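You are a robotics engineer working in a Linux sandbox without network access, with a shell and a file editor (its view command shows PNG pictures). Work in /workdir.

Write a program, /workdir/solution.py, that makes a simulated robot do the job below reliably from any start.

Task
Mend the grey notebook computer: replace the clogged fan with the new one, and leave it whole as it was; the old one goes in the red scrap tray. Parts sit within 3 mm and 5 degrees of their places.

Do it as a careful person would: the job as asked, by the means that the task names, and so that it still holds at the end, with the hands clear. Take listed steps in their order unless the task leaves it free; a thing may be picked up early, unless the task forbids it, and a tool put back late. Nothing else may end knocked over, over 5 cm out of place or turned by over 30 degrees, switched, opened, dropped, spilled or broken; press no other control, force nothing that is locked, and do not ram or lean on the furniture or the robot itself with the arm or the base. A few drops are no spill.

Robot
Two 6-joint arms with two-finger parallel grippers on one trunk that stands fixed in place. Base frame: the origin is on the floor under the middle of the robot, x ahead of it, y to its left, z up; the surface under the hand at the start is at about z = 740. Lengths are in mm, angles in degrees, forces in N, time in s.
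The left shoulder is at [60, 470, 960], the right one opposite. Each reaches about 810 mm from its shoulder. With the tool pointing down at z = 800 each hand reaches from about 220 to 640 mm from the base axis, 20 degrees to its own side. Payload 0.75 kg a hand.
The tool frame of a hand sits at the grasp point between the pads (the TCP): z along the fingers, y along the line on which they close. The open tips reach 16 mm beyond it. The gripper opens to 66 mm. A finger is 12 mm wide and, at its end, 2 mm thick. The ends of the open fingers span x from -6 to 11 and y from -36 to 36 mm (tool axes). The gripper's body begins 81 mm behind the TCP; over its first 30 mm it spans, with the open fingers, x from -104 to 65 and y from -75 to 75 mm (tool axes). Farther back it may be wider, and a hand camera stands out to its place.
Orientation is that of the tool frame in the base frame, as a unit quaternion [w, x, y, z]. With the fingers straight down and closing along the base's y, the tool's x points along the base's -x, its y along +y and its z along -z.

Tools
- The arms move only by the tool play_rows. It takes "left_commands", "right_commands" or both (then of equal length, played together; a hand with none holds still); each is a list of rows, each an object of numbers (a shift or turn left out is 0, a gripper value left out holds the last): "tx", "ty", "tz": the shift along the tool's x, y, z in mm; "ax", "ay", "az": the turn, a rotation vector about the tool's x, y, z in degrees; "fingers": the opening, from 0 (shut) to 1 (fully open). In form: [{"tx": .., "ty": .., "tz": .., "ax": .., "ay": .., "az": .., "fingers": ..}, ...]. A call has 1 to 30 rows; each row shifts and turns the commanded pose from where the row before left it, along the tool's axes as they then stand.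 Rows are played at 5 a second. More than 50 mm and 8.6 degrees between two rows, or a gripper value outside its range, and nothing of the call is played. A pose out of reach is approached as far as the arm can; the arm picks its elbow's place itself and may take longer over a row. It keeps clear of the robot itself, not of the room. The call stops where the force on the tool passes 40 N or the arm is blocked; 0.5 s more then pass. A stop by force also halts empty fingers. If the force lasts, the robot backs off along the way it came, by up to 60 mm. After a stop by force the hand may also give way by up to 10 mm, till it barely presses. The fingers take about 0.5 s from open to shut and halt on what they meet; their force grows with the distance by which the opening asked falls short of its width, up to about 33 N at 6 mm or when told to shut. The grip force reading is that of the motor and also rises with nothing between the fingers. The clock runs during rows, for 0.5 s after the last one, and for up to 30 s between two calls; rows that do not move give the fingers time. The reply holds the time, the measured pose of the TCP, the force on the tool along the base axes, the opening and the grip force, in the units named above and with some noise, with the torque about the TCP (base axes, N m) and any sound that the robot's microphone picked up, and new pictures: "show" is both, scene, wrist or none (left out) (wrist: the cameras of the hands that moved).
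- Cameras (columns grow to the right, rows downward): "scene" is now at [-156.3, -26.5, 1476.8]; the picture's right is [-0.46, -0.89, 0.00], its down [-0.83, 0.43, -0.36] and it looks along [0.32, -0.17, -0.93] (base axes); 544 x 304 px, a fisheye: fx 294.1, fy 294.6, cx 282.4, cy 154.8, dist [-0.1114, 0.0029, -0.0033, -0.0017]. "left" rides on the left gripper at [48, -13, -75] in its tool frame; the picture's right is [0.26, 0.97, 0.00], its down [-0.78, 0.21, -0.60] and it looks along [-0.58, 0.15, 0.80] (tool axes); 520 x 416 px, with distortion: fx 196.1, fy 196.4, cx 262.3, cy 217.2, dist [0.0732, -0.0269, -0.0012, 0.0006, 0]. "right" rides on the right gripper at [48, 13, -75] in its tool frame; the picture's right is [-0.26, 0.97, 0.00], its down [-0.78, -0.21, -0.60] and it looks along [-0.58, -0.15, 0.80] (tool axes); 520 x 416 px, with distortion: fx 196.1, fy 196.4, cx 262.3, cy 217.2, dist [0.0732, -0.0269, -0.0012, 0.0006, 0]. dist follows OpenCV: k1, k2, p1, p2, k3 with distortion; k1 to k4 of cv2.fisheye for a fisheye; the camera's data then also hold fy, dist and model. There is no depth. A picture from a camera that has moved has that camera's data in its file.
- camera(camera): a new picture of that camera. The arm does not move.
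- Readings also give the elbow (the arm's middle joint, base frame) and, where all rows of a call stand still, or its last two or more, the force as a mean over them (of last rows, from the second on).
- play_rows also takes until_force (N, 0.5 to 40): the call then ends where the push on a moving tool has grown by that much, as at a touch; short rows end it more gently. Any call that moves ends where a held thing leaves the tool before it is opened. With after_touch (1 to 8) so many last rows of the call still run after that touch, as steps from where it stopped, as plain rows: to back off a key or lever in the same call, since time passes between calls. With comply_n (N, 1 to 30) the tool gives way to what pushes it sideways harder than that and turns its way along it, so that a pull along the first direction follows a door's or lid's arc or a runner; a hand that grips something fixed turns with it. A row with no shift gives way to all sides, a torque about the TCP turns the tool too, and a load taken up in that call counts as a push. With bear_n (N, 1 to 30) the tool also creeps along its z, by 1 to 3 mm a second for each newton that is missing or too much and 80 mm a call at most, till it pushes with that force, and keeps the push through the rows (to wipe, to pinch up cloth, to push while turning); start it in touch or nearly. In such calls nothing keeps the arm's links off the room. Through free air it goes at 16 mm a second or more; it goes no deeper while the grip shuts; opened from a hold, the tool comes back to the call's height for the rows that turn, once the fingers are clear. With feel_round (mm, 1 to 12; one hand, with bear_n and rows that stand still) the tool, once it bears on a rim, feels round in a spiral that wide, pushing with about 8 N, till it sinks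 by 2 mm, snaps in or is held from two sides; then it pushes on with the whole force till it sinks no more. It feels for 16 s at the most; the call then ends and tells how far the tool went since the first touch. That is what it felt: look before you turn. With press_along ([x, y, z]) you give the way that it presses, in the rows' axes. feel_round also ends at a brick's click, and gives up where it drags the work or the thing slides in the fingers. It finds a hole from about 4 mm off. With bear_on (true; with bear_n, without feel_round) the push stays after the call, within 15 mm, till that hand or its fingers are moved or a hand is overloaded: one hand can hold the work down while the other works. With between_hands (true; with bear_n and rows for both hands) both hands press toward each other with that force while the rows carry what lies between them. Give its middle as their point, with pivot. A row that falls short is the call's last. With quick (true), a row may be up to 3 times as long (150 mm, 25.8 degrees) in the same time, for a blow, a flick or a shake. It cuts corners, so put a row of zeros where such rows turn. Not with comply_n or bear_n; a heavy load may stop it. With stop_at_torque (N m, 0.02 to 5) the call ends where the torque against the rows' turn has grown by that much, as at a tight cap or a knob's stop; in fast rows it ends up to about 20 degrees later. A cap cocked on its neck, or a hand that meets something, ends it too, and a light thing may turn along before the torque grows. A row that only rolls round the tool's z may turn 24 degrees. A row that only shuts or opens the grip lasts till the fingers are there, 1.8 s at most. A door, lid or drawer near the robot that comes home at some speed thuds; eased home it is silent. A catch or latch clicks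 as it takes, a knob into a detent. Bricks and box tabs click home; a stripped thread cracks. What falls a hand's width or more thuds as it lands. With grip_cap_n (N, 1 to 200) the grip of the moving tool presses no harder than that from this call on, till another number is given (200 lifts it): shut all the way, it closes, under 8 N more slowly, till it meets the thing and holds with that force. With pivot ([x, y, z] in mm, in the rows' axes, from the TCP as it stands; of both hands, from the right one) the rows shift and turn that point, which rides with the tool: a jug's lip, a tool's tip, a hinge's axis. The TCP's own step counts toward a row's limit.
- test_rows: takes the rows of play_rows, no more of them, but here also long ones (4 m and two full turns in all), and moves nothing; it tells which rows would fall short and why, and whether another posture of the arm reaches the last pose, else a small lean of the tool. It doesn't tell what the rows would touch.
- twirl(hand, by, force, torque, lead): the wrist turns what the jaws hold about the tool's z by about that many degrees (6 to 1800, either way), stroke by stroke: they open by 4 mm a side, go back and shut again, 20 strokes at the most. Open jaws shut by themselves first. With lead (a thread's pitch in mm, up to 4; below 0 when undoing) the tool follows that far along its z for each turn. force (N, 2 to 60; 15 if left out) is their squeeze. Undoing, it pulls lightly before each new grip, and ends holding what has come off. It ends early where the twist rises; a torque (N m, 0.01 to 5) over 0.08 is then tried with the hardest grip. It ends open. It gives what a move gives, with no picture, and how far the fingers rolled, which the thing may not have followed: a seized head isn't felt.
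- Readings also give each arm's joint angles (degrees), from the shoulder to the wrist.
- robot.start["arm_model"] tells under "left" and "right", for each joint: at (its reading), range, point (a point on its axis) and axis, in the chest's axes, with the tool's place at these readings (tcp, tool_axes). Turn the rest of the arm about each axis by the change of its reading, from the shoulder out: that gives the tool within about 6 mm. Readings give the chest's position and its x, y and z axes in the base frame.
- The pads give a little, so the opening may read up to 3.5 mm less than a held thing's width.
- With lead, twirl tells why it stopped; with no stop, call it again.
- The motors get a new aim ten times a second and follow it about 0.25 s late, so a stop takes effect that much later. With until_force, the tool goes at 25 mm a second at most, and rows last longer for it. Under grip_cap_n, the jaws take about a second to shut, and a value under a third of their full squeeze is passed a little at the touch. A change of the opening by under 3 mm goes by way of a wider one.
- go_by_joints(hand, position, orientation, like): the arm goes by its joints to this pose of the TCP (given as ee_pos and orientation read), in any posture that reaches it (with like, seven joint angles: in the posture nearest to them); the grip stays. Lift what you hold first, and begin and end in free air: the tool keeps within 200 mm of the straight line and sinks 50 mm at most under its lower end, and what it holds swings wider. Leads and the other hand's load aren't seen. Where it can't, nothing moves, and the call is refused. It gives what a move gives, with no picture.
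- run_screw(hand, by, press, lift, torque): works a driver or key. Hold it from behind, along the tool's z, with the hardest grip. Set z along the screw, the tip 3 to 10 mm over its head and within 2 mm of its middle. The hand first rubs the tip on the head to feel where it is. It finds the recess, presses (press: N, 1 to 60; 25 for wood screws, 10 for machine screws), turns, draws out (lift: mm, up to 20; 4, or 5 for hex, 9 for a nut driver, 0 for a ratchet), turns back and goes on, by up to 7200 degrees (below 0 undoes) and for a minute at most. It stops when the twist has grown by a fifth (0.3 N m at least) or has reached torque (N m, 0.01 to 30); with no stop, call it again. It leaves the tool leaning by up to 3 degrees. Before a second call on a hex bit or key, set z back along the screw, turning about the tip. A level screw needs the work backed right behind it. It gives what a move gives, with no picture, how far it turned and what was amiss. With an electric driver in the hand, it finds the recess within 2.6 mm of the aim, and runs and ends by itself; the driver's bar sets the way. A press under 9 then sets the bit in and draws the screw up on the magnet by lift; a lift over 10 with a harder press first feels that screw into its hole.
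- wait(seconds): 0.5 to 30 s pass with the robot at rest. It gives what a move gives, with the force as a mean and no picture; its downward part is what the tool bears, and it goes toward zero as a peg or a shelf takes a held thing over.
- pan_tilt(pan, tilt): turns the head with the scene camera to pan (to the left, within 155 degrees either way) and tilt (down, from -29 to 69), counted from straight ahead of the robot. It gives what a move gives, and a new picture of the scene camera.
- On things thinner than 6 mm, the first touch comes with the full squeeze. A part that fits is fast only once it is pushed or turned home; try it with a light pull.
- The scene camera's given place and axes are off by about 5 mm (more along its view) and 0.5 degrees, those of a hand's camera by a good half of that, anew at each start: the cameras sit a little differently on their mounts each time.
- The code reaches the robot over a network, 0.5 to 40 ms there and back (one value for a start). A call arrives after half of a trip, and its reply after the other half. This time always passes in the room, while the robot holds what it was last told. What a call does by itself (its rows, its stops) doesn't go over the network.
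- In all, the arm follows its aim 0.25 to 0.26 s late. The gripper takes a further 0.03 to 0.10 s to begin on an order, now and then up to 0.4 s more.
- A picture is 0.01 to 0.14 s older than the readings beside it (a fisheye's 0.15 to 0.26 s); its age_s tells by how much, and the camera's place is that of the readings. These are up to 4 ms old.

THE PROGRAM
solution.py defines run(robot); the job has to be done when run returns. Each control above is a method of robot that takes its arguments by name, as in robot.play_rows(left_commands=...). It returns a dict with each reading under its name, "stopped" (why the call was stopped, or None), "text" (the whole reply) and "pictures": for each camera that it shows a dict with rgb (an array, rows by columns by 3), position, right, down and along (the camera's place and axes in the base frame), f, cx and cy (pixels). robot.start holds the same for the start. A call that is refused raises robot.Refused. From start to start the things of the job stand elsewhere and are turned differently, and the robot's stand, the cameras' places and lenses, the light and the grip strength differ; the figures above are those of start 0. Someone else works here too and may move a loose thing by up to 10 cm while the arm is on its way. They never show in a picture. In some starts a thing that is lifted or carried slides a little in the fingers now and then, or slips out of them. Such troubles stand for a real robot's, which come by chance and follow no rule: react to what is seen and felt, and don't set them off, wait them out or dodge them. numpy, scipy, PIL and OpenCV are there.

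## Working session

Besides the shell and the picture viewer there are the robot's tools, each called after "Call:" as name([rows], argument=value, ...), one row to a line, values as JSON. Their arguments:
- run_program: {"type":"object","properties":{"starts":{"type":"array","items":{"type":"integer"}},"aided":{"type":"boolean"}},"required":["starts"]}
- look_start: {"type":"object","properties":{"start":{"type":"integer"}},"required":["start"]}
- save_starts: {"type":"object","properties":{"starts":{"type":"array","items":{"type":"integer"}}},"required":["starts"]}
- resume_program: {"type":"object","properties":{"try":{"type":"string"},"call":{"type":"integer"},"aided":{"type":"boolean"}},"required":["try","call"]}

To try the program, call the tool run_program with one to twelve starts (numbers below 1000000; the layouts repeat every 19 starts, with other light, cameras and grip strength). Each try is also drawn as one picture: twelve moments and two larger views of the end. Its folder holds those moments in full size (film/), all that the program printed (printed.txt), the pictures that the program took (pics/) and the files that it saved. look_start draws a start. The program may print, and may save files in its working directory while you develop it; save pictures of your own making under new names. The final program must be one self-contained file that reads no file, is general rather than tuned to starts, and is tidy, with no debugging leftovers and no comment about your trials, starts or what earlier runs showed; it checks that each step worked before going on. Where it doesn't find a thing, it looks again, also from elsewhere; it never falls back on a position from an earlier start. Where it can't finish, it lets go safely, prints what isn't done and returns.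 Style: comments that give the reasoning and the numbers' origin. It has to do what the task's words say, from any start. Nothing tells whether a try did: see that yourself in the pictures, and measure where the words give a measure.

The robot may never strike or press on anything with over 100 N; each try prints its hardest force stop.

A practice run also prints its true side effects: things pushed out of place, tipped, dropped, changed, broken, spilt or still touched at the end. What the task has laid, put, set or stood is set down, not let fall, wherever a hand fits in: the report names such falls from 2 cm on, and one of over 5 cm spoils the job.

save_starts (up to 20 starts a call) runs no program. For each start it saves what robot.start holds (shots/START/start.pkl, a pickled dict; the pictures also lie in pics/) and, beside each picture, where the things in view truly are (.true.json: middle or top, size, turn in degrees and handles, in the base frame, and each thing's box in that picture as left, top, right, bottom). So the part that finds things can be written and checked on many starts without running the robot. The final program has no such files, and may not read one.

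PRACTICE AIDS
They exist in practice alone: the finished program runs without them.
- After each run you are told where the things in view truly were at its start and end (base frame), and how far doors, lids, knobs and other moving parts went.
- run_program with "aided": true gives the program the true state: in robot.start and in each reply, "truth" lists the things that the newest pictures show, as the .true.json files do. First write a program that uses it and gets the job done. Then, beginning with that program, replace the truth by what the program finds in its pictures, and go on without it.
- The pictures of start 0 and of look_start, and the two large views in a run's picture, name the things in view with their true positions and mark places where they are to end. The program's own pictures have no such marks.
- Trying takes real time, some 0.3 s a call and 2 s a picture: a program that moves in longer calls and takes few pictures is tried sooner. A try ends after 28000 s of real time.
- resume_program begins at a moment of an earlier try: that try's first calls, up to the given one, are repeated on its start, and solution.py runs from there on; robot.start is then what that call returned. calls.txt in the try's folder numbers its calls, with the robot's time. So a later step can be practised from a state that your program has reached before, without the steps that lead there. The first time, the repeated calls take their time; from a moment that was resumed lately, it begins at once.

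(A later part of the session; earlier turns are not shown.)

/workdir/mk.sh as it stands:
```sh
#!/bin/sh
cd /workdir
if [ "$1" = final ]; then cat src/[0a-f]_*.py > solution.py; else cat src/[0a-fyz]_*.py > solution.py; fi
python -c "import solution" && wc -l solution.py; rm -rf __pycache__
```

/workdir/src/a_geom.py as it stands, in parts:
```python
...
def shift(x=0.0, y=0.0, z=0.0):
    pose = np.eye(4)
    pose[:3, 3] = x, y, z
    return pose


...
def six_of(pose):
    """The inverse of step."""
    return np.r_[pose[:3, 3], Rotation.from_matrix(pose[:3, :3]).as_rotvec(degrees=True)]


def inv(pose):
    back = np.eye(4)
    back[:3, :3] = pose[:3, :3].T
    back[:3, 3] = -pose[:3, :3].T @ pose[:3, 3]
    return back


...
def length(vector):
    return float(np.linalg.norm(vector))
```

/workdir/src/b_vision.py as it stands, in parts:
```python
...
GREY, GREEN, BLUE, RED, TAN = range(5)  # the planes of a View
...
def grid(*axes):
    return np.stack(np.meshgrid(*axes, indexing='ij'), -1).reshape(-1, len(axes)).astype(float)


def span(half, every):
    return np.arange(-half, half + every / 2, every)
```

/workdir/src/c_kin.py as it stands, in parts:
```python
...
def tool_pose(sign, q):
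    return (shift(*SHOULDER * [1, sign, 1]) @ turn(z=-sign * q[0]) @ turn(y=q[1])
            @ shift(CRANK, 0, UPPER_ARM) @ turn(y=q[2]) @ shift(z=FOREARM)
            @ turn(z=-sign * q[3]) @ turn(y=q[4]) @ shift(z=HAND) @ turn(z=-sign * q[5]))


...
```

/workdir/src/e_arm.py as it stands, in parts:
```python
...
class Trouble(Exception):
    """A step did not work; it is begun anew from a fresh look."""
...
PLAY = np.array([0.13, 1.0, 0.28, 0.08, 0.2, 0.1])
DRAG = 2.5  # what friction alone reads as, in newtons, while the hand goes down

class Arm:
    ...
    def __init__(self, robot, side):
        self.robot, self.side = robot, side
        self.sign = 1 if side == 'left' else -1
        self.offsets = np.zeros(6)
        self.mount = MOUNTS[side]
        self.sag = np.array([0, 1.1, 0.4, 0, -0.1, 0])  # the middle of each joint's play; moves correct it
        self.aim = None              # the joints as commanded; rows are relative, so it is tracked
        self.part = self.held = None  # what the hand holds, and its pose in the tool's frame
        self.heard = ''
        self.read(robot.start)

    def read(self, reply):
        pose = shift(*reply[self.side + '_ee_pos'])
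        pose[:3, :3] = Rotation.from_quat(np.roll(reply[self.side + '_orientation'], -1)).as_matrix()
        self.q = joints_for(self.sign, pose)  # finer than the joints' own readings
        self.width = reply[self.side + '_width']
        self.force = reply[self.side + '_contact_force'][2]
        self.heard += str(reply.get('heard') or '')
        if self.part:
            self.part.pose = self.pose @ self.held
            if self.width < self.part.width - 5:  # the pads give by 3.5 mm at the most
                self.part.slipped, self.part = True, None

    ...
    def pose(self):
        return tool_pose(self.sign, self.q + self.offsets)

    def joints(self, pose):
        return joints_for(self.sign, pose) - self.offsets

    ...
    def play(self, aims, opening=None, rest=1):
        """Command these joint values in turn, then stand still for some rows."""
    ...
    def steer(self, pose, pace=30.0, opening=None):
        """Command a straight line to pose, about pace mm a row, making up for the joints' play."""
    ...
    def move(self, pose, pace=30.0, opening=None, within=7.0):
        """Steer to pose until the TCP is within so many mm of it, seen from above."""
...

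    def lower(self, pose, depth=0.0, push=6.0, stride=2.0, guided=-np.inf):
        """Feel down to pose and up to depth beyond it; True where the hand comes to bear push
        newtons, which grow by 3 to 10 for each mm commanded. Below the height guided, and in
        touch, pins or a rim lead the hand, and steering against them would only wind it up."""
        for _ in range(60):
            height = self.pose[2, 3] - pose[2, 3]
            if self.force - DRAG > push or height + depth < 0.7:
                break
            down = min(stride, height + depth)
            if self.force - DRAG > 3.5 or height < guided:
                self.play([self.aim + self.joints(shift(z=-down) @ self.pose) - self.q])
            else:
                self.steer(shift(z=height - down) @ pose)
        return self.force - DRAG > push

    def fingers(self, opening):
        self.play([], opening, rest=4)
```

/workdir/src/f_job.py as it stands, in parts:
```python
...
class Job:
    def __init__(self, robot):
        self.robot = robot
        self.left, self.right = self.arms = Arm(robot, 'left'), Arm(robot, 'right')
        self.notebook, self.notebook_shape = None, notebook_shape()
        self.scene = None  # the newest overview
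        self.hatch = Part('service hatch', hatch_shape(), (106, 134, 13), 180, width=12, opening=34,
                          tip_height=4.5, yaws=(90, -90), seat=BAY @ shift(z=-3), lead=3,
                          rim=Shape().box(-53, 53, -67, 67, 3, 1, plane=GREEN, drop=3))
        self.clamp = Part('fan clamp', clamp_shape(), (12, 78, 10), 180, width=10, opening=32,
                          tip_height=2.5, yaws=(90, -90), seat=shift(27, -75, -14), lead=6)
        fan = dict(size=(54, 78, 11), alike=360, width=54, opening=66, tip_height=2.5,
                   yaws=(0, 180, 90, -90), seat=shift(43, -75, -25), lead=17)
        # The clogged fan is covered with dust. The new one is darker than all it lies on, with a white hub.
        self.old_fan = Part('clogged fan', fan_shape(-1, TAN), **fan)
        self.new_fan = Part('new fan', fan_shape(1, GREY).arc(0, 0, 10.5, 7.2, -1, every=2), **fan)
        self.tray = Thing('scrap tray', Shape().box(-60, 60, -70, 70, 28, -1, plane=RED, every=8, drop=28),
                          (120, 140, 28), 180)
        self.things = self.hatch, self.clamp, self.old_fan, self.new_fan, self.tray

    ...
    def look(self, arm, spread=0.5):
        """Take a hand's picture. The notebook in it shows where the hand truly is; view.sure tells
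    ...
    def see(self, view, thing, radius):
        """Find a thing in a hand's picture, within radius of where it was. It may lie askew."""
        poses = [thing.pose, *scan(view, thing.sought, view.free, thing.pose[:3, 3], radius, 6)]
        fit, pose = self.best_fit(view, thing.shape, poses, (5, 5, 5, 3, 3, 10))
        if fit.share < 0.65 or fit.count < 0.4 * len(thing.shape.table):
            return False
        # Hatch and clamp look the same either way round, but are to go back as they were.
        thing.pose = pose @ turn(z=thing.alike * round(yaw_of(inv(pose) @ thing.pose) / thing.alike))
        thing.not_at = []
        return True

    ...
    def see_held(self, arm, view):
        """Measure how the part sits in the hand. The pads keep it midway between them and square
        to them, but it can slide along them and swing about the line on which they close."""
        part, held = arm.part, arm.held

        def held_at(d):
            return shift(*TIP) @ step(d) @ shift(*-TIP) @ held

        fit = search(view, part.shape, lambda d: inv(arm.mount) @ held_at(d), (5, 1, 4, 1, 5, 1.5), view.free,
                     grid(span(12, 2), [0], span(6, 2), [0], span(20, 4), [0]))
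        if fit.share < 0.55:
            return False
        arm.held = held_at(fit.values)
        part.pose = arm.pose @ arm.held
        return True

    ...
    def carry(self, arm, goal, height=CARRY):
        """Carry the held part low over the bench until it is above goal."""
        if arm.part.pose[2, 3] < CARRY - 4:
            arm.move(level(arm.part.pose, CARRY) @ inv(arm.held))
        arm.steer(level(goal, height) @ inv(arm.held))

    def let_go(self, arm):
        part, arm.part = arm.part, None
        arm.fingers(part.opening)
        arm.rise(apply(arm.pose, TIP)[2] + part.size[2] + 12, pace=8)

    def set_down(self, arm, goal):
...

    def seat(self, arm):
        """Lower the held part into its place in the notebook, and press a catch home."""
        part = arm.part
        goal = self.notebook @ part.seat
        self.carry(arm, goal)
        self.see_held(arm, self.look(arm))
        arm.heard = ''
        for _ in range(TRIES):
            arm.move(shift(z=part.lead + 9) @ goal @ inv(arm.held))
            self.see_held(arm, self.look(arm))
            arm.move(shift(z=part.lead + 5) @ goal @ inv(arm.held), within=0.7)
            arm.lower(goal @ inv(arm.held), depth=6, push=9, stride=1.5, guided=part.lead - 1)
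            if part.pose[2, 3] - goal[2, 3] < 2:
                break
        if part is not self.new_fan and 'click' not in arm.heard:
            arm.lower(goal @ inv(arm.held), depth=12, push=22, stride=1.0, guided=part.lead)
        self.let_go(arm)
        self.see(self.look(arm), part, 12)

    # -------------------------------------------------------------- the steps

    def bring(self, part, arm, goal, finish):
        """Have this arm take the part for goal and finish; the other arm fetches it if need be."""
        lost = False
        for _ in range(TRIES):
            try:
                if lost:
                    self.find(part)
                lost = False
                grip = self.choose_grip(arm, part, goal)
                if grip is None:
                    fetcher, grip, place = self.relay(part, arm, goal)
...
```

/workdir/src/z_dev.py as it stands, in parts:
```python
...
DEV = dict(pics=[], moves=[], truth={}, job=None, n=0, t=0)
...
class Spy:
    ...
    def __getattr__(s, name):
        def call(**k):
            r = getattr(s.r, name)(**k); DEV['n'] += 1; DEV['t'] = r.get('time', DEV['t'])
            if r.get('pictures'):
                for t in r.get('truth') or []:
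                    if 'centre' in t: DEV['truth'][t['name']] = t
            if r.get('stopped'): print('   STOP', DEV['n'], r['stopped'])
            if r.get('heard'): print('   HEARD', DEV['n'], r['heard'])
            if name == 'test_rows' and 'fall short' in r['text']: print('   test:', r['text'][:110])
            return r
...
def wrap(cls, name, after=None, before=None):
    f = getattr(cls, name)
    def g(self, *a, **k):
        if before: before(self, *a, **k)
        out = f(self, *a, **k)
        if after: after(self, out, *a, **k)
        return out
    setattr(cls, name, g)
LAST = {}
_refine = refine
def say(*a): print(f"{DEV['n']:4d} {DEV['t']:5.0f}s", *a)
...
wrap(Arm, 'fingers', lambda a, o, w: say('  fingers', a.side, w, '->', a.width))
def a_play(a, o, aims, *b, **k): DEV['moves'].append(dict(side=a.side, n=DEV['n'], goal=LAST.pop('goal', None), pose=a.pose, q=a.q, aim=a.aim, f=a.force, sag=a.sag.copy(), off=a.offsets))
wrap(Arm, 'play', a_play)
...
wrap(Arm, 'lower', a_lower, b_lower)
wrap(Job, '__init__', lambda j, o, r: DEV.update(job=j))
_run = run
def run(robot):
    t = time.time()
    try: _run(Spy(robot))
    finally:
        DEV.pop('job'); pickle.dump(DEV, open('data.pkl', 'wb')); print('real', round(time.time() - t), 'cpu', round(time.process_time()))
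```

View /workdir/pics/v.png

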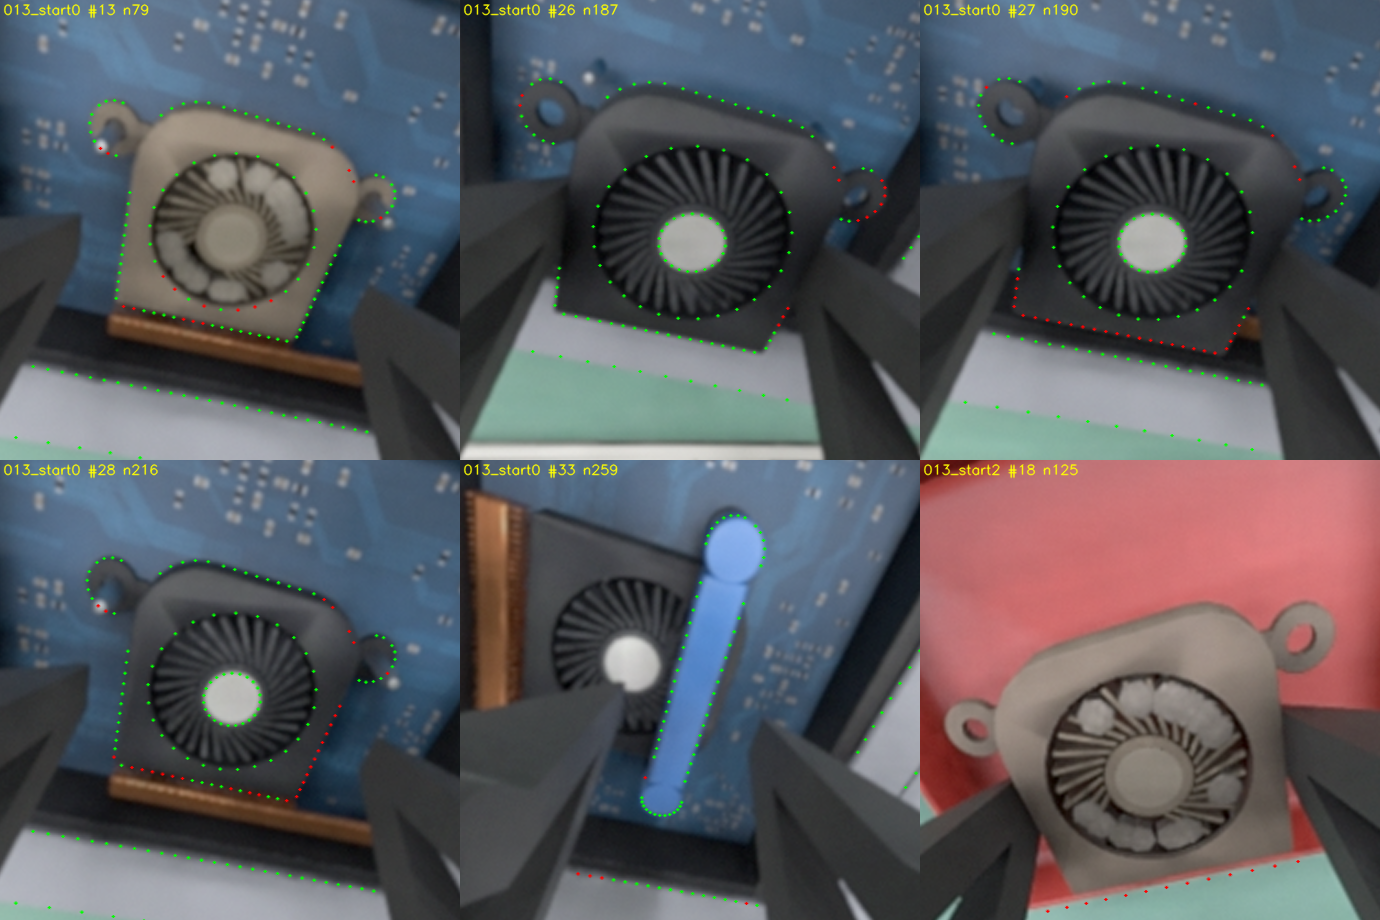

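```bash
cd /workdir; python - <<'E'
p='src/e_arm.py'; s=open(p).read()
s=s.replace('''DRAG = 2.5 ''','''STIFFNESS = np.array([5.9, 5.9, 5.9, 0.7, 0.7, 0.7])  # N m for each degree that a joint is held back
DRAG = 2.5 ''')
s=s.replace('''        self.heard = ''
        self.read(robot.start)''','''        self.latched = False          # whether the last sound of a catch was that of its taking
        self.read(robot.start)''')
s=s.replace('''        self.heard += str(reply.get('heard') or '')
''','''        heard = str(reply.get('heard'))
        if 'snap' in heard or 'pop' in heard:
            self.latched = heard.rfind('snap') > heard.rfind('pop')
''')
a=s.index("    def lower(self"); b=s.index("    def fingers(")
s=s[:a]+'''    def press(self, more):
        """Press straight down by so many newtons more. To command a lower place would not do:
        the soft joints would push the work sideways about as hard as downward."""
        here = tool_pose(self.sign, self.q)[2, 3]
        levers = np.array([here - tool_pose(self.sign, self.q + e)[2, 3] for e in np.eye(6)]) / np.radians(1000)
        self.play([self.aim + more * levers / STIFFNESS])

    def relax(self):
        """Command the joints to where they are, so that nothing springs when the fingers open."""
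        self.play([self.q - self.sag])

    def lower(self, pose, depth=0.0, push=5.0, stride=2.0, guided=-np.inf):
        """Feel down to pose and up to depth beyond it; True where the hand comes to bear push
        newtons. Below the height guided, pins or a rim lead the hand, and steering against them
        would only wind it up."""
        for _ in range(60):
            height = self.pose[2, 3] - pose[2, 3]
            if self.force - DRAG > push or height + depth < 0.7:
                break
            down = min(stride, height + depth)
            if self.force - DRAG > 3.5:
                self.press(4)
            elif height < guided:
                self.play([self.aim + self.joints(shift(z=-down) @ self.pose) - self.q])
            else:
                self.steer(shift(z=height - down) @ pose)
        return self.force - DRAG > push

'''+s[b:]
open(p,'w').write(s)

p='src/f_job.py'; s=open(p).read()
s=s.replace('''        part, arm.part = arm.part, None
        arm.fingers(part.opening)
''','''        part, arm.part = arm.part, None
        arm.relax()
        arm.fingers(part.opening)
''')
s=s.replace("if fit.share < 0.65 or fit.count < 0.4 * len(thing.shape.table):","if fit.share < 0.55 or fit.count < 0.3 * len(thing.shape.table):")
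s=s.replace("plane=RED, every=8, drop=28","plane=RED, every=5, drop=28")
s=s.replace("grid(span(12, 2), [0], span(6, 2), [0], span(20, 4), [0]))","grid(span(24, 2), [0], span(6, 2), [0], span(24, 4), [0]))")
a=s.index("    def seat(self"); b=s.index("    # -------------------------------------------------------------- the steps")
s=s[:a]+'''    def seat(self, arm):
        """Lower the held part into its place in the notebook, and press a catch home."""
        part = arm.part
        goal = self.notebook @ part.seat
        catch = part is not self.new_fan
        self.carry(arm, goal)
        self.see_held(arm, self.look(arm))
        # Pins and rim leave 1 mm of play all round, so further tries are spaced by about that.
        for x, y in ((0, 0), (0, 0), (1.2, 0), (-1.2, 0), (0, 1.2), (0, -1.2)):
            arm.move(shift(z=part.lead + 9) @ goal @ inv(arm.held))
            if not self.see_held(arm, self.look(arm)):
                raise Trouble(f'the {part.name} is not where it should be in the hand')
            end = shift(x, y) @ goal @ inv(arm.held)
            arm.move(shift(z=part.lead + 5) @ end, within=0.7)
            arm.latched = False
            arm.lower(end, depth=6, push=7, stride=1.5, guided=part.lead - 1)
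            for _ in range(8):
                if catch and not arm.latched and arm.force < 24 and part.pose[2, 3] < goal[2, 3] + 2.5:
                    arm.press(4)
            if arm.latched if catch else part.pose[2, 3] < goal[2, 3] + 2.5:
                break
            arm.relax()
        else:
            raise Trouble(f'the {part.name} does not go into its place')
        self.let_go(arm)
        seen = self.see(self.look(arm), part, 12)
        miss = six_of(inv(goal) @ part.pose)
        if not seen or length(miss[:2]) > 2.5 or abs(miss[2]) > 3 or abs(miss[5]) > 4 or catch > arm.latched:
            raise Trouble(f'the {part.name} does not sit fast in its place')

'''+s[b:]
open(p,'w').write(s)
p='src/z_dev.py'; s=open(p).read()
s=s.replace("DEV['n'] += 1;","DEV['n'] += 1; LAST['r'] = r;")
s=s.replace("f=a.force, sag","f=a.force, w=np.r_[LAST['r'][a.side + '_contact_force'], LAST['r'][a.side + '_ft_torque']], sag")
s=s.replace("wrap(Job, '__init__'","wrap(Arm, 'press', lambda a, o, f: say('   press', a.pose[:3, 3], DEV['moves'][-1]['w'][:3]))\nwrap(Arm, 'relax', lambda a, o: say('   relax', a.pose[:3, 3], DEV['moves'][-2]['w'][:3], DEV['moves'][-1]['w'][:3]))\nwrap(Job, '__init__'")
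s=s.replace("""    finally:
        DEV.pop('job');""","""    finally:
        for l in SUM: print(l)
        DEV.pop('job');""")
s=s.replace("LAST = {}","""LAST = {}; SUM = []
import builtins
def print(*a, **k):
    builtins.print(*a, **k)
    t = ' '.join(map(str, a))
    if not LAST.get('end') and any(w in t for w in ('Again', 'Not done', 'STOP', 'HEARD')): SUM.append(f"{DEV['t']:.0f}s " + t.strip()[:90])""")
s=s.replace("for l in SUM: print(l)","LAST['end'] = True; print('.' * 2500); print(' | '.join(SUM))")
open(p,'w').write(s)
E
./mk.sh
```

```text
1239 solution.py
```

Call:
run_program(starts=[1,3,4,5,8,9,11,12,13,15,16,18], aided=true)

```text
start 1: the program ran to its end; ended at 408 s after 285 calls; force stops 0; side effects: none; picture: runs/014_start1/film.png
truly, at the start (base frame, mm): new fan middle [305.0, -166.0, 745.0], turned 157.0 degrees; service hatch middle [375.0, 50.0, 782.0], turned -90.0 degrees; red scrap tray top [410.0, -300.0, 744.0], turned -90.0 degrees; grey notebook computer middle [340.0, 125.0, 764.0], turned -90.0 degrees; red scrap tray middle [410.0, -300.0, 754.0], turned -90.0 degrees; leaflet middle [647.0, -54.0, 873.0], turned -75.0 degrees
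truly, at the end (base frame, mm): service hatch middle [375.0, 50.0, 782.0], turned -90.0 degrees; clogged fan middle [419.0, -301.0, 749.0], turned -90.0 degrees; red scrap tray top [410.0, -300.0, 744.0], turned -90.0 degrees; red scrap tray middle [410.0, -300.0, 754.0], turned -90.0 degrees; blue test mainboard middle [430.0, -780.0, 765.0], turned -90.0 degrees; grey notebook computer middle [340.0, 125.0, 764.0], turned -90.0 degrees
..................................................................................................................................................................................................................................................................................................................................................................................................................................................................................................................................................................................................................................................................................................................................................................................................................................................................................................................................................................................................................................................................................................................................................................................................................................................................................................................................................................................................................................................................................................................................................................................................................................................................................................................................................................................................................................................................................................................................................................................................................................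...............................................................................................................................................................................................................................................................................................................................................................................................................................................................
81s HEARD 26 pop | 118s HEARD 56 pop | 348s HEARD 241 snap | 391s HEARD 276 snap
real 944 cpu 111

start 3: the program ran to its end; ended at 397 s after 282 calls; force stops 0; side effects: none; picture: runs/014_start3/film.png
truly, at the start (base frame, mm): new fan middle [274.0, -18.0, 745.0], turned 155.0 degrees; service hatch middle [375.0, 150.0, 782.0], turned -90.0 degrees; red scrap tray top [410.0, -200.0, 744.0], turned -90.0 degrees; red scrap tray middle [410.0, -200.0, 754.0], turned -90.0 degrees; grey notebook computer middle [340.0, 225.0, 764.0], turned -90.0 degrees; leaflet middle [686.0, 244.0, 873.0], turned -98.0 degrees
truly, at the end (base frame, mm): service hatch middle [375.0, 150.0, 782.0], turned -90.0 degrees; clogged fan middle [419.0, -200.0, 749.0], turned -90.0 degrees; red scrap tray top [410.0, -201.0, 744.0], turned -90.0 degrees; blue test mainboard middle [430.0, -680.0, 765.0], turned -90.0 degrees; grey notebook computer middle [340.0, 225.0, 764.0], turned -90.0 degrees; red scrap tray middle [410.0, -201.0, 754.0], turned -90.0 degrees; leaflet middle [686.0, 244.0, 873.0], turned -98.0 degrees
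................................................................................................................................................................................................................................................................................................................................................................................................................................................................................................................................................................................................................................................................................................................................................................................................................................................................................................................................................................................................................................................................................................................................................................................................................................................................................................................................................................................................................................................................................................................................................................................................................................................................................................................................................................................................................................................................................................................................................................................................................................................................................................................................................................................................................................................................................................................................................................................................................................................................................................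.
80s HEARD 26 pop | 116s HEARD 55 pop | 333s HEARD 234 snap | 379s HEARD 272 snap
real 906 cpu 106

start 4: the program ran to its end; ended at 516 s after 353 calls; force stops 0; side effects: none; picture: runs/014_start4/film.png
truly, at the start (base frame, mm): new fan middle [370.0, -79.0, 745.0], turned 122.0 degrees; service hatch middle [375.0, 100.0, 782.0], turned -90.0 degrees; red scrap tray top [410.0, -250.0, 744.0], turned -90.0 degrees; grey notebook computer middle [340.0, 175.0, 764.0], turned -90.0 degrees; red scrap tray middle [410.0, -250.0, 754.0], turned -90.0 degrees; leaflet middle [682.0, 209.0, 873.0], turned -95.0 degrees
truly, at the end (base frame, mm): service hatch middle [375.0, 100.0, 782.0], turned -90.0 degrees; clogged fan middle [313.0, -141.0, 745.0], turned -102.0 degrees; red scrap tray top [410.0, -250.0, 744.0], turned -90.0 degrees; red scrap tray middle [410.0, -250.0, 754.0], turned -90.0 degrees; blue test mainboard middle [430.0, -730.0, 765.0], turned -90.0 degrees; grey notebook computer middle [340.0, 175.0, 764.0], turned -90.0 degrees; leaflet middle [682.0, 209.0, 873.0], turned -95.0 degrees
......................................................................................................................................................................................................................................................................................................................................................................................................................................................................................................................................................................................................................................................................................................................................................................................................................................................................................................................................................................................................................................................................................................................................................................................................................................................................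................................................................................................................................................................................................................................................................................................................................................................................................................................................................................................................................................................................................................................................................................................................................................................................................................................................................................................................................................................................
80s HEARD 25 pop | 117s HEARD 55 pop | 197s Again: the clogged fan is not where it was | 268s Again: the new fan is not where it was | 297s Again: the new fan is not where it was | 313s Again: the new fan is not where it was | 331s Again: the new fan is not where it was | 459s HEARD 310 snap | 501s HEARD 345 snap
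real 1073 cpu 142

start 5: the program ran to its end; ended at 442 s after 319 calls; force stops 0; side effects: none; picture: runs/014_start5/film.png
truly, at the start (base frame, mm): new fan middle [238.0, -133.0, 745.0], turned -148.0 degrees; service hatch middle [375.0, 100.0, 782.0], turned -90.0 degrees; red scrap tray top [410.0, -250.0, 744.0], turned -90.0 degrees; grey notebook computer middle [340.0, 175.0, 764.0], turned -90.0 degrees; red scrap tray middle [410.0, -250.0, 754.0], turned -90.0 degrees; leaflet middle [677.0, 58.0, 873.0], turned -86.0 degrees
truly, at the end (base frame, mm): service hatch middle [375.0, 100.0, 782.0], turned -90.0 degrees; clogged fan middle [410.0, -250.0, 749.0], turned -90.0 degrees; red scrap tray top [410.0, -250.0, 744.0], turned -90.0 degrees; red scrap tray middle [410.0, -250.0, 754.0], turned -90.0 degrees; blue test mainboard middle [430.0, -730.0, 765.0], turned -90.0 degrees; grey notebook computer middle [340.0, 175.0, 764.0], turned -90.0 degrees
....................................................................................................................................................................................................................................................................................................................................................................................................................................................................................................................................................................................................................................................................................................................................................................................................................................................................................................................................................................................................................................................................................................................................................................................................................................................................................................................................................................................................................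...............................................................................................................................................................................................................................................................................................................................................................................................................................................................................................................................................................................................................................................................................................................................................................................................................................................................................................................................................................................................................................
80s HEARD 26 pop | 116s HEARD 56 pop | 241s Again: the new fan is not where it was | 382s HEARD 274 snap | 425s HEARD 310 snap
real 973 cpu 119

start 8: the program ran to its end; ended at 587 s after 448 calls; force stops 0; side effects: none; picture: runs/014_start8/film.png
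truly, at the start (base frame, mm): new fan middle [456.0, -211.0, 745.0], turned -45.0 degrees; service hatch middle [375.0, 0.0, 782.0], turned -90.0 degrees; red scrap tray top [410.0, -350.0, 744.0], turned -90.0 degrees; grey notebook computer middle [340.0, 75.0, 764.0], turned -90.0 degrees; red scrap tray middle [410.0, -350.0, 754.0], turned -90.0 degrees; leaflet middle [611.0, 110.0, 873.0], turned -86.0 degrees
truly, at the end (base frame, mm): service hatch middle [375.0, 0.0, 782.0], turned -90.0 degrees; clogged fan middle [411.0, -350.0, 749.0], turned -90.0 degrees; red scrap tray top [410.0, -350.0, 744.0], turned -90.0 degrees; red scrap tray middle [410.0, -350.0, 754.0], turned -90.0 degrees; blue test mainboard middle [430.0, -830.0, 765.0], turned -90.0 degrees; grey notebook computer middle [340.0, 75.0, 764.0], turned -90.0 degrees
.......................................................................................................................................................................................................................................................................................................................................................................................................................................................................................................................................................................................................................................................................................................................................................................................................................................................................................................................................................................................................................................................................................................................................................................................................................................................................................................................................................................................................................................................................................................................................................................................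.........................................................................................................................................................................................................................................................................................................................................................................................................................................................................
80s HEARD 25 pop | 116s HEARD 55 pop | 303s HEARD 209 snap | 304s HEARD 210 pop | 307s Again: the fan clamp does not sit fast in its place | 345s HEARD 245 snap | 346s HEARD 246 pop | 349s Again: the fan clamp does not sit fast in its place | 385s HEARD 280 snap | 458s HEARD 347 snap | 461s HEARD 351 pop | 465s Again: the service hatch does not sit fast in its place | 507s HEARD 385 snap | 511s HEARD 390 pop | 515s Again: the service hatch does not sit fast in its place | 570s HEARD 439 snap
real 1239 cpu 131

start 9: the program ran to its end; ended at 450 s after 318 calls; force stops 0; side effects: none; picture: runs/014_start9/film.png
truly, at the start (base frame, mm): new fan middle [440.0, -62.0, 745.0], turned 12.0 degrees; service hatch middle [375.0, 150.0, 782.0], turned -90.0 degrees; red scrap tray top [410.0, -200.0, 744.0], turned -90.0 degrees; red scrap tray middle [410.0, -200.0, 754.0], turned -90.0 degrees; grey notebook computer middle [340.0, 225.0, 764.0], turned -90.0 degrees; leaflet middle [662.0, 131.0, 873.0], turned -100.0 degrees
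truly, at the end (base frame, mm): service hatch middle [375.0, 150.0, 782.0], turned -90.0 degrees; clogged fan middle [411.0, -198.0, 749.0], turned -90.0 degrees; red scrap tray top [410.0, -200.0, 744.0], turned -90.0 degrees; blue test mainboard middle [430.0, -680.0, 765.0], turned -90.0 degrees; grey notebook computer middle [340.0, 225.0, 764.0], turned -90.0 degrees; red scrap tray middle [410.0, -200.0, 754.0], turned -90.0 degrees
.................................................................................................................................................................................................................................................................................................................................................................................................................................................................................................................................................................................................................................................................................................................................................................................................................................................................................................................................................................................................................................................................................................................................................................................................................................................................................................................................................................................................................................................................................................................................................................................................................................................................................................................................................................................................................................................................................................................................................................................................................................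.........................................................................................................................................................................................................................................................................................................................................................
80s HEARD 25 pop | 113s HEARD 53 pop | 350s HEARD 242 snap | 351s HEARD 243 pop | 354s Again: the fan clamp does not sit fast in its place | 387s HEARD 274 snap | 435s HEARD 311 snap
real 1018 cpu 117

start 11: the program ran to its end; ended at 501 s after 362 calls; force stops 0; side effects: none; picture: runs/014_start11/film.png
truly, at the start (base frame, mm): new fan middle [480.0, -38.0, 745.0], turned -162.0 degrees; service hatch middle [425.0, 150.0, 782.0], turned -90.0 degrees; red scrap tray top [460.0, -200.0, 744.0], turned -90.0 degrees; grey notebook computer middle [390.0, 225.0, 764.0], turned -90.0 degrees; red scrap tray middle [460.0, -200.0, 754.0], turned -90.0 degrees; leaflet middle [717.0, 188.0, 873.0], turned -94.0 degrees
truly, at the end (base frame, mm): service hatch middle [425.0, 150.0, 782.0], turned -90.0 degrees; clogged fan middle [469.0, -199.0, 749.0], turned -90.0 degrees; red scrap tray top [460.0, -200.0, 744.0], turned -90.0 degrees; grey notebook computer middle [390.0, 225.0, 764.0], turned -90.0 degrees; blue test mainboard middle [480.0, -680.0, 765.0], turned -90.0 degrees; red scrap tray middle [460.0, -200.0, 754.0], turned -90.0 degrees
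.........................................................................................................................................................................................................................................................................................................................................................................................................................................................................................................................................................................................................................................................................................................................................................................................................................................................................................................................................................................................................................................................................................................................................................................................................................................................................................................................................................................................................................................................................................................................................................................................................................................................................................................................................................................................................................................................................................................................................................................................................................................................................................................................................................................................................................................
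80s HEARD 25 pop | 118s HEARD 56 pop | 355s HEARD 246 snap | 357s HEARD 248 pop | 360s Again: the fan clamp does not sit fast in its place | 381s HEARD 266 snap | 382s HEARD 267 pop | 395s HEARD 281 snap | 397s HEARD 283 pop | 400s Again: the fan clamp does not sit fast in its place | 434s HEARD 315 snap | 487s HEARD 356 snap
real 1075 cpu 123

start 12: the program ran to its end; ended at 489 s after 376 calls; force stops 0; side effects: none; picture: runs/014_start12/film.png
truly, at the start (base frame, mm): new fan middle [336.0, -156.0, 745.0], turned -77.0 degrees; service hatch middle [425.0, 50.0, 782.0], turned -90.0 degrees; red scrap tray top [460.0, -300.0, 744.0], turned -90.0 degrees; grey notebook computer middle [390.0, 125.0, 764.0], turned -90.0 degrees; red scrap tray middle [460.0, -300.0, 754.0], turned -90.0 degrees
truly, at the end (base frame, mm): service hatch middle [425.0, 50.0, 782.0], turned -90.0 degrees; clogged fan middle [469.0, -301.0, 749.0], turned -90.0 degrees; red scrap tray top [460.0, -300.0, 744.0], turned -90.0 degrees; red scrap tray middle [460.0, -300.0, 754.0], turned -90.0 degrees; grey notebook computer middle [390.0, 125.0, 764.0], turned -90.0 degrees; blue test mainboard middle [480.0, -780.0, 765.0], turned -90.0 degrees
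..........................................................................................................................................................................................................................................................................................................................................................................................................................................................................................................................................................................................................................................................................................................................................................................................................................................................................................................................................................................................................................................................................................................................................................................................................................................................................................................................................................................................................................................................................................................................................................................................................................................................................................................................................................................................................................................................................................................................................................................................................................................................................................................................................................................................................................................................................................................................................................................................................................................................
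80s HEARD 25 pop | 116s HEARD 55 pop | 328s Again: the left arm fell short | 425s HEARD 327 snap | 472s HEARD 366 snap
real 1043 cpu 116

start 13: the program ran to its end; ended at 524 s after 390 calls; force stops 0; side effects: none; picture: runs/014_start13/film.png
truly, at the start (base frame, mm): new fan middle [468.0, -79.0, 745.0], turned -5.0 degrees; service hatch middle [375.0, 100.0, 782.0], turned -90.0 degrees; red scrap tray top [410.0, -250.0, 744.0], turned -90.0 degrees; grey notebook computer middle [340.0, 175.0, 764.0], turned -90.0 degrees; red scrap tray middle [410.0, -250.0, 754.0], turned -90.0 degrees; leaflet middle [679.0, 121.0, 873.0], turned -103.0 degrees
truly, at the end (base frame, mm): service hatch middle [375.0, 100.0, 782.0], turned -90.0 degrees; clogged fan middle [417.0, -250.0, 749.0], turned -90.0 degrees; red scrap tray top [410.0, -250.0, 744.0], turned -90.0 degrees; red scrap tray middle [410.0, -250.0, 754.0], turned -90.0 degrees; blue test mainboard middle [430.0, -730.0, 765.0], turned -90.0 degrees; grey notebook computer middle [340.0, 175.0, 764.0], turned -90.0 degrees
............................................................................................................................................................................................................................................................................................................................................................................................................................................................................................................................................................................................................................................................................................................................................................................................................................................................................................................................................................................................................................................................................................................................................................................................................................................................................................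...............................................................................................................................................................................................................................................................................................................................................................................................................................................................................................................................................................................................................................................................................................................................................................................................................................................................................................................................................................................................
79s HEARD 24 pop | 116s HEARD 55 pop | 396s HEARD 296 snap | 399s HEARD 299 pop | 402s Again: the fan clamp does not sit fast in its place | 422s HEARD 316 snap | 424s HEARD 317 pop | 438s HEARD 333 snap | 460s Again: the service hatch is not where it was | 507s HEARD 381 snap
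real 1136 cpu 126

start 15: the program ran to its end; ended at 573 s after 441 calls; force stops 0; side effects: none; picture: runs/014_start15/film.png
truly, at the start (base frame, mm): new fan middle [514.0, -136.0, 745.0], turned 58.0 degrees; service hatch middle [475.0, 50.0, 782.0], turned -90.0 degrees; red scrap tray top [510.0, -300.0, 744.0], turned -90.0 degrees; grey notebook computer middle [440.0, 125.0, 764.0], turned -90.0 degrees; leaflet middle [721.0, 166.0, 873.0], turned -87.0 degrees; red scrap tray middle [510.0, -300.0, 754.0], turned -90.0 degrees
truly, at the end (base frame, mm): service hatch middle [475.0, 50.0, 782.0], turned -90.0 degrees; clogged fan middle [519.0, -301.0, 749.0], turned -90.0 degrees; red scrap tray top [510.0, -300.0, 744.0], turned -90.0 degrees; red scrap tray middle [510.0, -300.0, 754.0], turned -90.0 degrees; grey notebook computer middle [440.0, 125.0, 764.0], turned -90.0 degrees; blue test mainboard middle [530.0, -780.0, 765.0], turned -90.0 degrees
.....................................................................................................................................................................................................................................................................................................................................................................................................................................................................................................................................................................................................................................................................................................................................................................................................................................................................................................................................................................................................................................................................................................................................................................................................................................................................................................................................................................................................................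..........................................................................................................................................................................................................................................................................................................................................................................................................................................................................................................................................................................................................................................................................................................................................................................
81s HEARD 25 pop | 119s HEARD 56 pop | 292s Again: the new fan is not where it was | 358s Again: the new fan does not sit fast in its place | 366s Again: the new fan has moved | 374s Again: no hand can take the new fan where it lies | 387s Again: the new fan has moved | 430s Again: the new fan does not sit fast in its place | 514s HEARD 396 snap | 556s HEARD 432 snap
real 1193 cpu 126

start 16: the program ran to its end; ended at 479 s after 334 calls; force stops 0; side effects: none; picture: runs/014_start16/film.png
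truly, at the start (base frame, mm): new fan middle [532.0, -18.0, 745.0], turned 78.0 degrees; service hatch middle [425.0, 150.0, 782.0], turned -90.0 degrees; red scrap tray top [460.0, -200.0, 744.0], turned -90.0 degrees; grey notebook computer middle [390.0, 225.0, 764.0], turned -90.0 degrees; red scrap tray middle [460.0, -200.0, 754.0], turned -90.0 degrees
truly, at the end (base frame, mm): service hatch middle [425.0, 150.0, 782.0], turned -90.0 degrees; clogged fan middle [461.0, -202.0, 749.0], turned -90.0 degrees; red scrap tray top [460.0, -200.0, 744.0], turned -90.0 degrees; grey notebook computer middle [390.0, 225.0, 764.0], turned -90.0 degrees; blue test mainboard middle [480.0, -680.0, 765.0], turned -90.0 degrees; red scrap tray middle [460.0, -200.0, 754.0], turned -90.0 degrees
...............................................................................................................................................................................................................................................................................................................................................................................................................................................................................................................................................................................................................................................................................................................................................................................................................................................................................................................................................................................................................................................................................................................................................................................................................................................................................................................................................................................................................................................................................................................................................................................................................................................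...........................................................................................................................................................................................................................................................................................................................................................................................................................................................................................................................................................................................................................................................................................................................................
82s HEARD 28 pop | 119s HEARD 57 pop | 366s HEARD 248 snap | 369s HEARD 251 pop | 373s Again: the fan clamp does not sit fast in its place | 412s HEARD 287 snap | 464s HEARD 327 snap
real 1050 cpu 118

start 18: the program ran to its end; ended at 427 s after 329 calls; force stops 0; side effects: fr fan is still touched; fr laptop is still touched; picture: runs/014_start18/film.png
truly, at the start (base frame, mm): new fan middle [517.0, -105.0, 745.0], turned -93.0 degrees; service hatch middle [475.0, 100.0, 782.0], turned -90.0 degrees; red scrap tray top [510.0, -250.0, 744.0], turned -90.0 degrees; red scrap tray middle [510.0, -250.0, 754.0], turned -90.0 degrees; grey notebook computer middle [440.0, 175.0, 764.0], turned -90.0 degrees
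truly, at the end (base frame, mm): new fan middle [456.0, 108.0, 759.0], turned -96.0 degrees; service hatch middle [443.0, 484.0, 746.0], turned -90.0 degrees; clogged fan middle [517.0, -250.0, 749.0], turned -90.0 degrees; red scrap tray top [510.0, -250.0, 744.0], turned -90.0 degrees; grey notebook computer middle [436.0, 179.0, 764.0], turned -90.0 degrees; leaflet middle [755.0, 105.0, 873.0], turned -102.0 degrees; red scrap tray middle [510.0, -250.0, 754.0], turned -90.0 degrees; blue test mainboard middle [530.0, -730.0, 765.0], turned -90.0 degrees
........................................................................................................................................................................................................................................................................................................................................................................................................................................................................................................................................................................................................................................................................................................................................................................................................................................................................................................................................................................................................................................................................................................................................................................................................................................................................................................................................................................................................................................................................................................................................................................................................................................................................................................................................................................................................................................................................................................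...................................................................................................................................................
82s HEARD 27 pop | 118s HEARD 57 pop | 198s Again: the clogged fan is not where it was | 342s Again: the left arm fell short | 369s Again: the fingers met something over the new fan | 379s Again: the fingers met something over the new fan | 386s Again: the fingers met something over the new fan | 396s Again: the fingers met something over the new fan | 408s Again: the fingers met something over the new fan | 427s Again: the grip on the new fan failed | 427s Not done: the new fan could not be moved
real 973 cpu 118
```

```bash
cd /workdir; L() { awk -v a=$2 -v b=$3 '{n=$1+0; if($1=="HEARD"||$1=="STOP")n=$2+0; if(n>0)c=n} c>=a&&c<=b' runs/$1/printed.txt | grep -v '^\.\.\.' | cut -c1-${4:-260}; }; L 014_start8 197 214; echo; L 014_start8 338 354; echo; L 014_start11 240 286;  declare -f L > L.sh; echo 'L "$@"' >> L.sh; chmod +x L.sh
```

```text
 198   292s  look#27 left [366.5   5.4 811.9] share 0.98 n 126 sure [-0.25 -0.05  0.13  1.53 -0.92  4.04]
 198   292s   held True fan clamp share 0.79 n 33 [ 0.3 -0.  -2.4  0.2  2.3  0.2] [est-true [0.6 0.5 0.3] yaw -0.1 tilt 1.5/3 true(nb) [ 25. -72.  20.]]
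 200   294s  look#28 left [367.5   1.3 797. ] share 0.97 n 110 sure [-0.19 -0.23  0.48  1.45 -1.16  4.09]
 200   294s   held True fan clamp share 0.81 n 31 [ 0.1 -0.2 -0.7  0.1  0.4 -0.1] [est-true [0.7 0.6 1. ] yaw 0.0 tilt 0.7/1 true(nb) [ 26. -76.   5.]]
   HEARD 209 snap
 209   303s   lower left True end [-0.1  0.3  1.2] rot [-0.   0.1 -0.1] | (-0.2 2.0 8.2 2) (0.2 0.8 5.4 2) (0.5 0.1 3.7 2) (-0.0 0.3 2.4 3) (-0.1 0.3 1.2 10)
   HEARD 210 pop
 210   304s    relax [368.    1.5 784.2] [ 2.6 -4.3 10.1] [-5.8  7.5 -0.2]
 211   305s   fingers left 32 -> 32.0
 213   307s  look#29 left [368.3   1.8 804.3] share 0.98 n 220 sure [-0.23 -0.23  0.44  1.52 -1.14  4.1 ]
 213   307s   see fan clamp True share 0.97 n 62 [est-true [-0.5  0.6 -2.4] yaw -0.4 tilt 3.7/0 true(nb) [ 27. -75.  -7.]]
Again: the fan clamp does not sit fast in its place

 338   448s  look#46 left [375.5   0.6 808.5] share 0.97 n 65 sure [-0.21 -0.17  0.29  1.46 -1.04  4.03]
 338   448s   held True service hatch share 1.00 n 93 [ 2.2 -0.1 -2.5 -0.4 -1.  -0. ] [est-true [ 0.4 -1.3 -0.1] yaw -0.2 tilt 0.9/1 true(nb) [ 34. -77.  15.]]
   HEARD 347 snap
 349   460s    press [376.    2.8 797.9] [-6.3  7.4  8. ]
 350   460s    press [376.    2.9 797.9] [-0.4 -0.8 16.5]
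 350   460s   lower left True end [ 0.1 -1.2  0.9] rot [0.2 0.1 0. ] | (0.5 -0.1 9.5 -3) (-0.3 1.0 5.3 1) (-0.1 -0.3 3.3 1) (-0.2 -0.3 3.3 0) (-0.1 -0.4 3.1 3) (-0.1 -0.4 2.9 2) (0.2 -0.6 1.6 2) (0.3 -0.6 1.5 4) (0.0 -1.2 1.0 5) (0.0 -1.2 0.9 8) (0.1 -1.3 0.9 
   HEARD 351 pop
 351   461s    relax [375.6   3.2 798. ] [-0.4 -0.8 16.5] [ 2.2 -1.2 -0.6]
 352   463s   fingers left 34 -> 34.0
 354   465s  look#47 left [376.3   3.6 824.2] share 0.99 n 196 sure [-0.22 -0.14  0.25  1.48 -0.99  4.  ]
 354   465s   see service hatch True share 0.98 n 134 [est-true [-0.1 -0.7  1.1] yaw -0.1 tilt 1.2/0 true(nb) [ 35. -75.   3.]]
Again: the service hatch does not sit fast in its place

   HEARD 246 snap
 247   356s    press [417.9 155.3 779.9] [-2.7  2.7 10.3]
 247   356s   lower left True end [-0.2  0.2 -0.8] rot [ 0.   0.3 -0.4] | (-0.1 0.4 10.8 2) (0.3 -0.1 9.1 1) (0.6 0.1 7.3 2) (-0.9 0.0 4.9 2) (-0.8 0.2 4.0 3) (-0.3 0.7 2.5 2) (-0.4 0.5 1.9 2) (-0.3 0.4 0.5 2) (-0.2 0.2 -0.6 6) (-0.2 0.2 -0.8 10)
   HEARD 248 pop
 248   357s    relax [418.  155.4 780.1] [-2.7  2.7 10.3] [-1.7  0.1  1.9]
 249   358s   fingers left 32 -> 31.6
 251   360s  look#33 left [418.5 155.7 802.1] share 1.00 n 206 sure [-0.72  0.1  -0.07  0.34  0.53  0.58]
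 251   360s   see fan clamp True share 0.98 n 62 [est-true [-0.2  0.3 -0. ] yaw -0.2 tilt 2.2/0 true(nb) [ 27. -75.  -9.]]
Again: the fan clamp does not sit fast in its place
 254   367s  look#34 left [418.1 150.1 851.9] share 1.00 n 239 sure [-0.79  0.23 -0.29  0.48  0.58  0.41]
 254   367s   see fan clamp True share 1.00 n 62 [est-true [0.8 0.3 0. ] yaw 0.0 tilt 0.1/0 true(nb) [ 27. -75.  -9.]]
 256   367s TAKE left fan clamp at [418.5 150.5 764.   -0.    0.    0.2] grip yaw -90 lean 0
 258   372s  look#35 left [418.6 146.6 850.4] share 1.00 n 162 sure [-0.69  0.45 -0.65  0.63  0.95  0.38]
 258   372s   see fan clamp True share 0.98 n 62 [est-true [ 0.4 -0.4 -0.5] yaw -0.5 tilt 1.8/0 true(nb) [ 27. -75.  -9.]]
 260   374s  look#36 left [418.9 146.  804.2] share 1.00 n 88 sure [-0.68  0.4  -0.7   0.45  1.14  0.6 ]
 260   374s   see fan clamp True share 1.00 n 62 [est-true [ 0.4 -0.5 -0.6] yaw -0.5 tilt 2.1/0 true(nb) [ 27. -75.  -9.]]
 265   379s   lower left False end [-1.1  0.6 -1.4] rot [0.1 0.1 0.1] | (0.4 -0.1 12.1 3) (-0.2 -0.3 8.1 2) (-0.1 -0.3 4.9 1) (0.0 -0.7 1.8 2) (-1.1 0.6 -1.4 2)
   HEARD 266 snap
 266   381s   fingers left 0 -> 8.9
   HEARD 267 pop
 267   382s SEAT fan clamp
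 270   384s  look#37 left [417.5 145.2 816. ] share 0.97 n 123 sure [-0.59  0.45 -0.67  0.38  1.05  0.63]
 270   384s   held True fan clamp share 1.00 n 36 [-0.3 -0.2 -1.5  0.4  0.5 -0.5] [est-true [-0.3 -0.5  0.4] yaw 0.1 tilt 0.6/0 true(nb) [ 27. -76.  27.]]
 272   386s  look#38 left [418.1 145.9 796.5] share 0.96 n 101 sure [-0.62  0.35 -0.58  0.25  1.03  0.6 ]
 272   386s   held True fan clamp share 0.97 n 36 [-0.  -0.1 -0.6  0.3 -0.   0. ] [est-true [0.2 0.2 0.4] yaw 0.2 tilt 0.4/0 true(nb) [ 27. -76.   8.]]
   HEARD 281 snap
 282   396s    press [417.6 146.4 780.2] [ 0.5 -0.2 11.4]
 282   396s   lower left True end [-0.1 -0.3  1.1] rot [-0.2 -0.2 -0.3] | (0.3 0.5 11.3 2) (0.2 0.7 10.8 2) (-0.4 1.4 9.0 0) (0.4 -0.2 7.0 1) (-0.3 0.5 4.6 1) (-0.3 0.4 4.1 2) (-0.4 0.4 2.5 3) (-0.3 0.4 2.0 3) (-0.2 -0.2 1.2 7) (-0.1 -0.3 1.1 11)
   HEARD 283 pop
 283   397s    relax [417.7 146.4 781.9] [ 0.5 -0.2 11.4] [-6.4  2.9  0.4]
 284   399s   fingers left 32 -> 31.8
 286   400s  look#39 left [419.5 145.6 801.7] share 1.00 n 88 sure [-0.61  0.42 -0.67  0.37  1.01  0.67]
 286   400s   see fan clamp True share 0.98 n 62 [est-true [ 0.3 -0.9 -0.9] yaw -0.6 tilt 1.3/0 true(nb) [ 27. -75.  -7.]]
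Again: the fan clamp does not sit fast in its place
```

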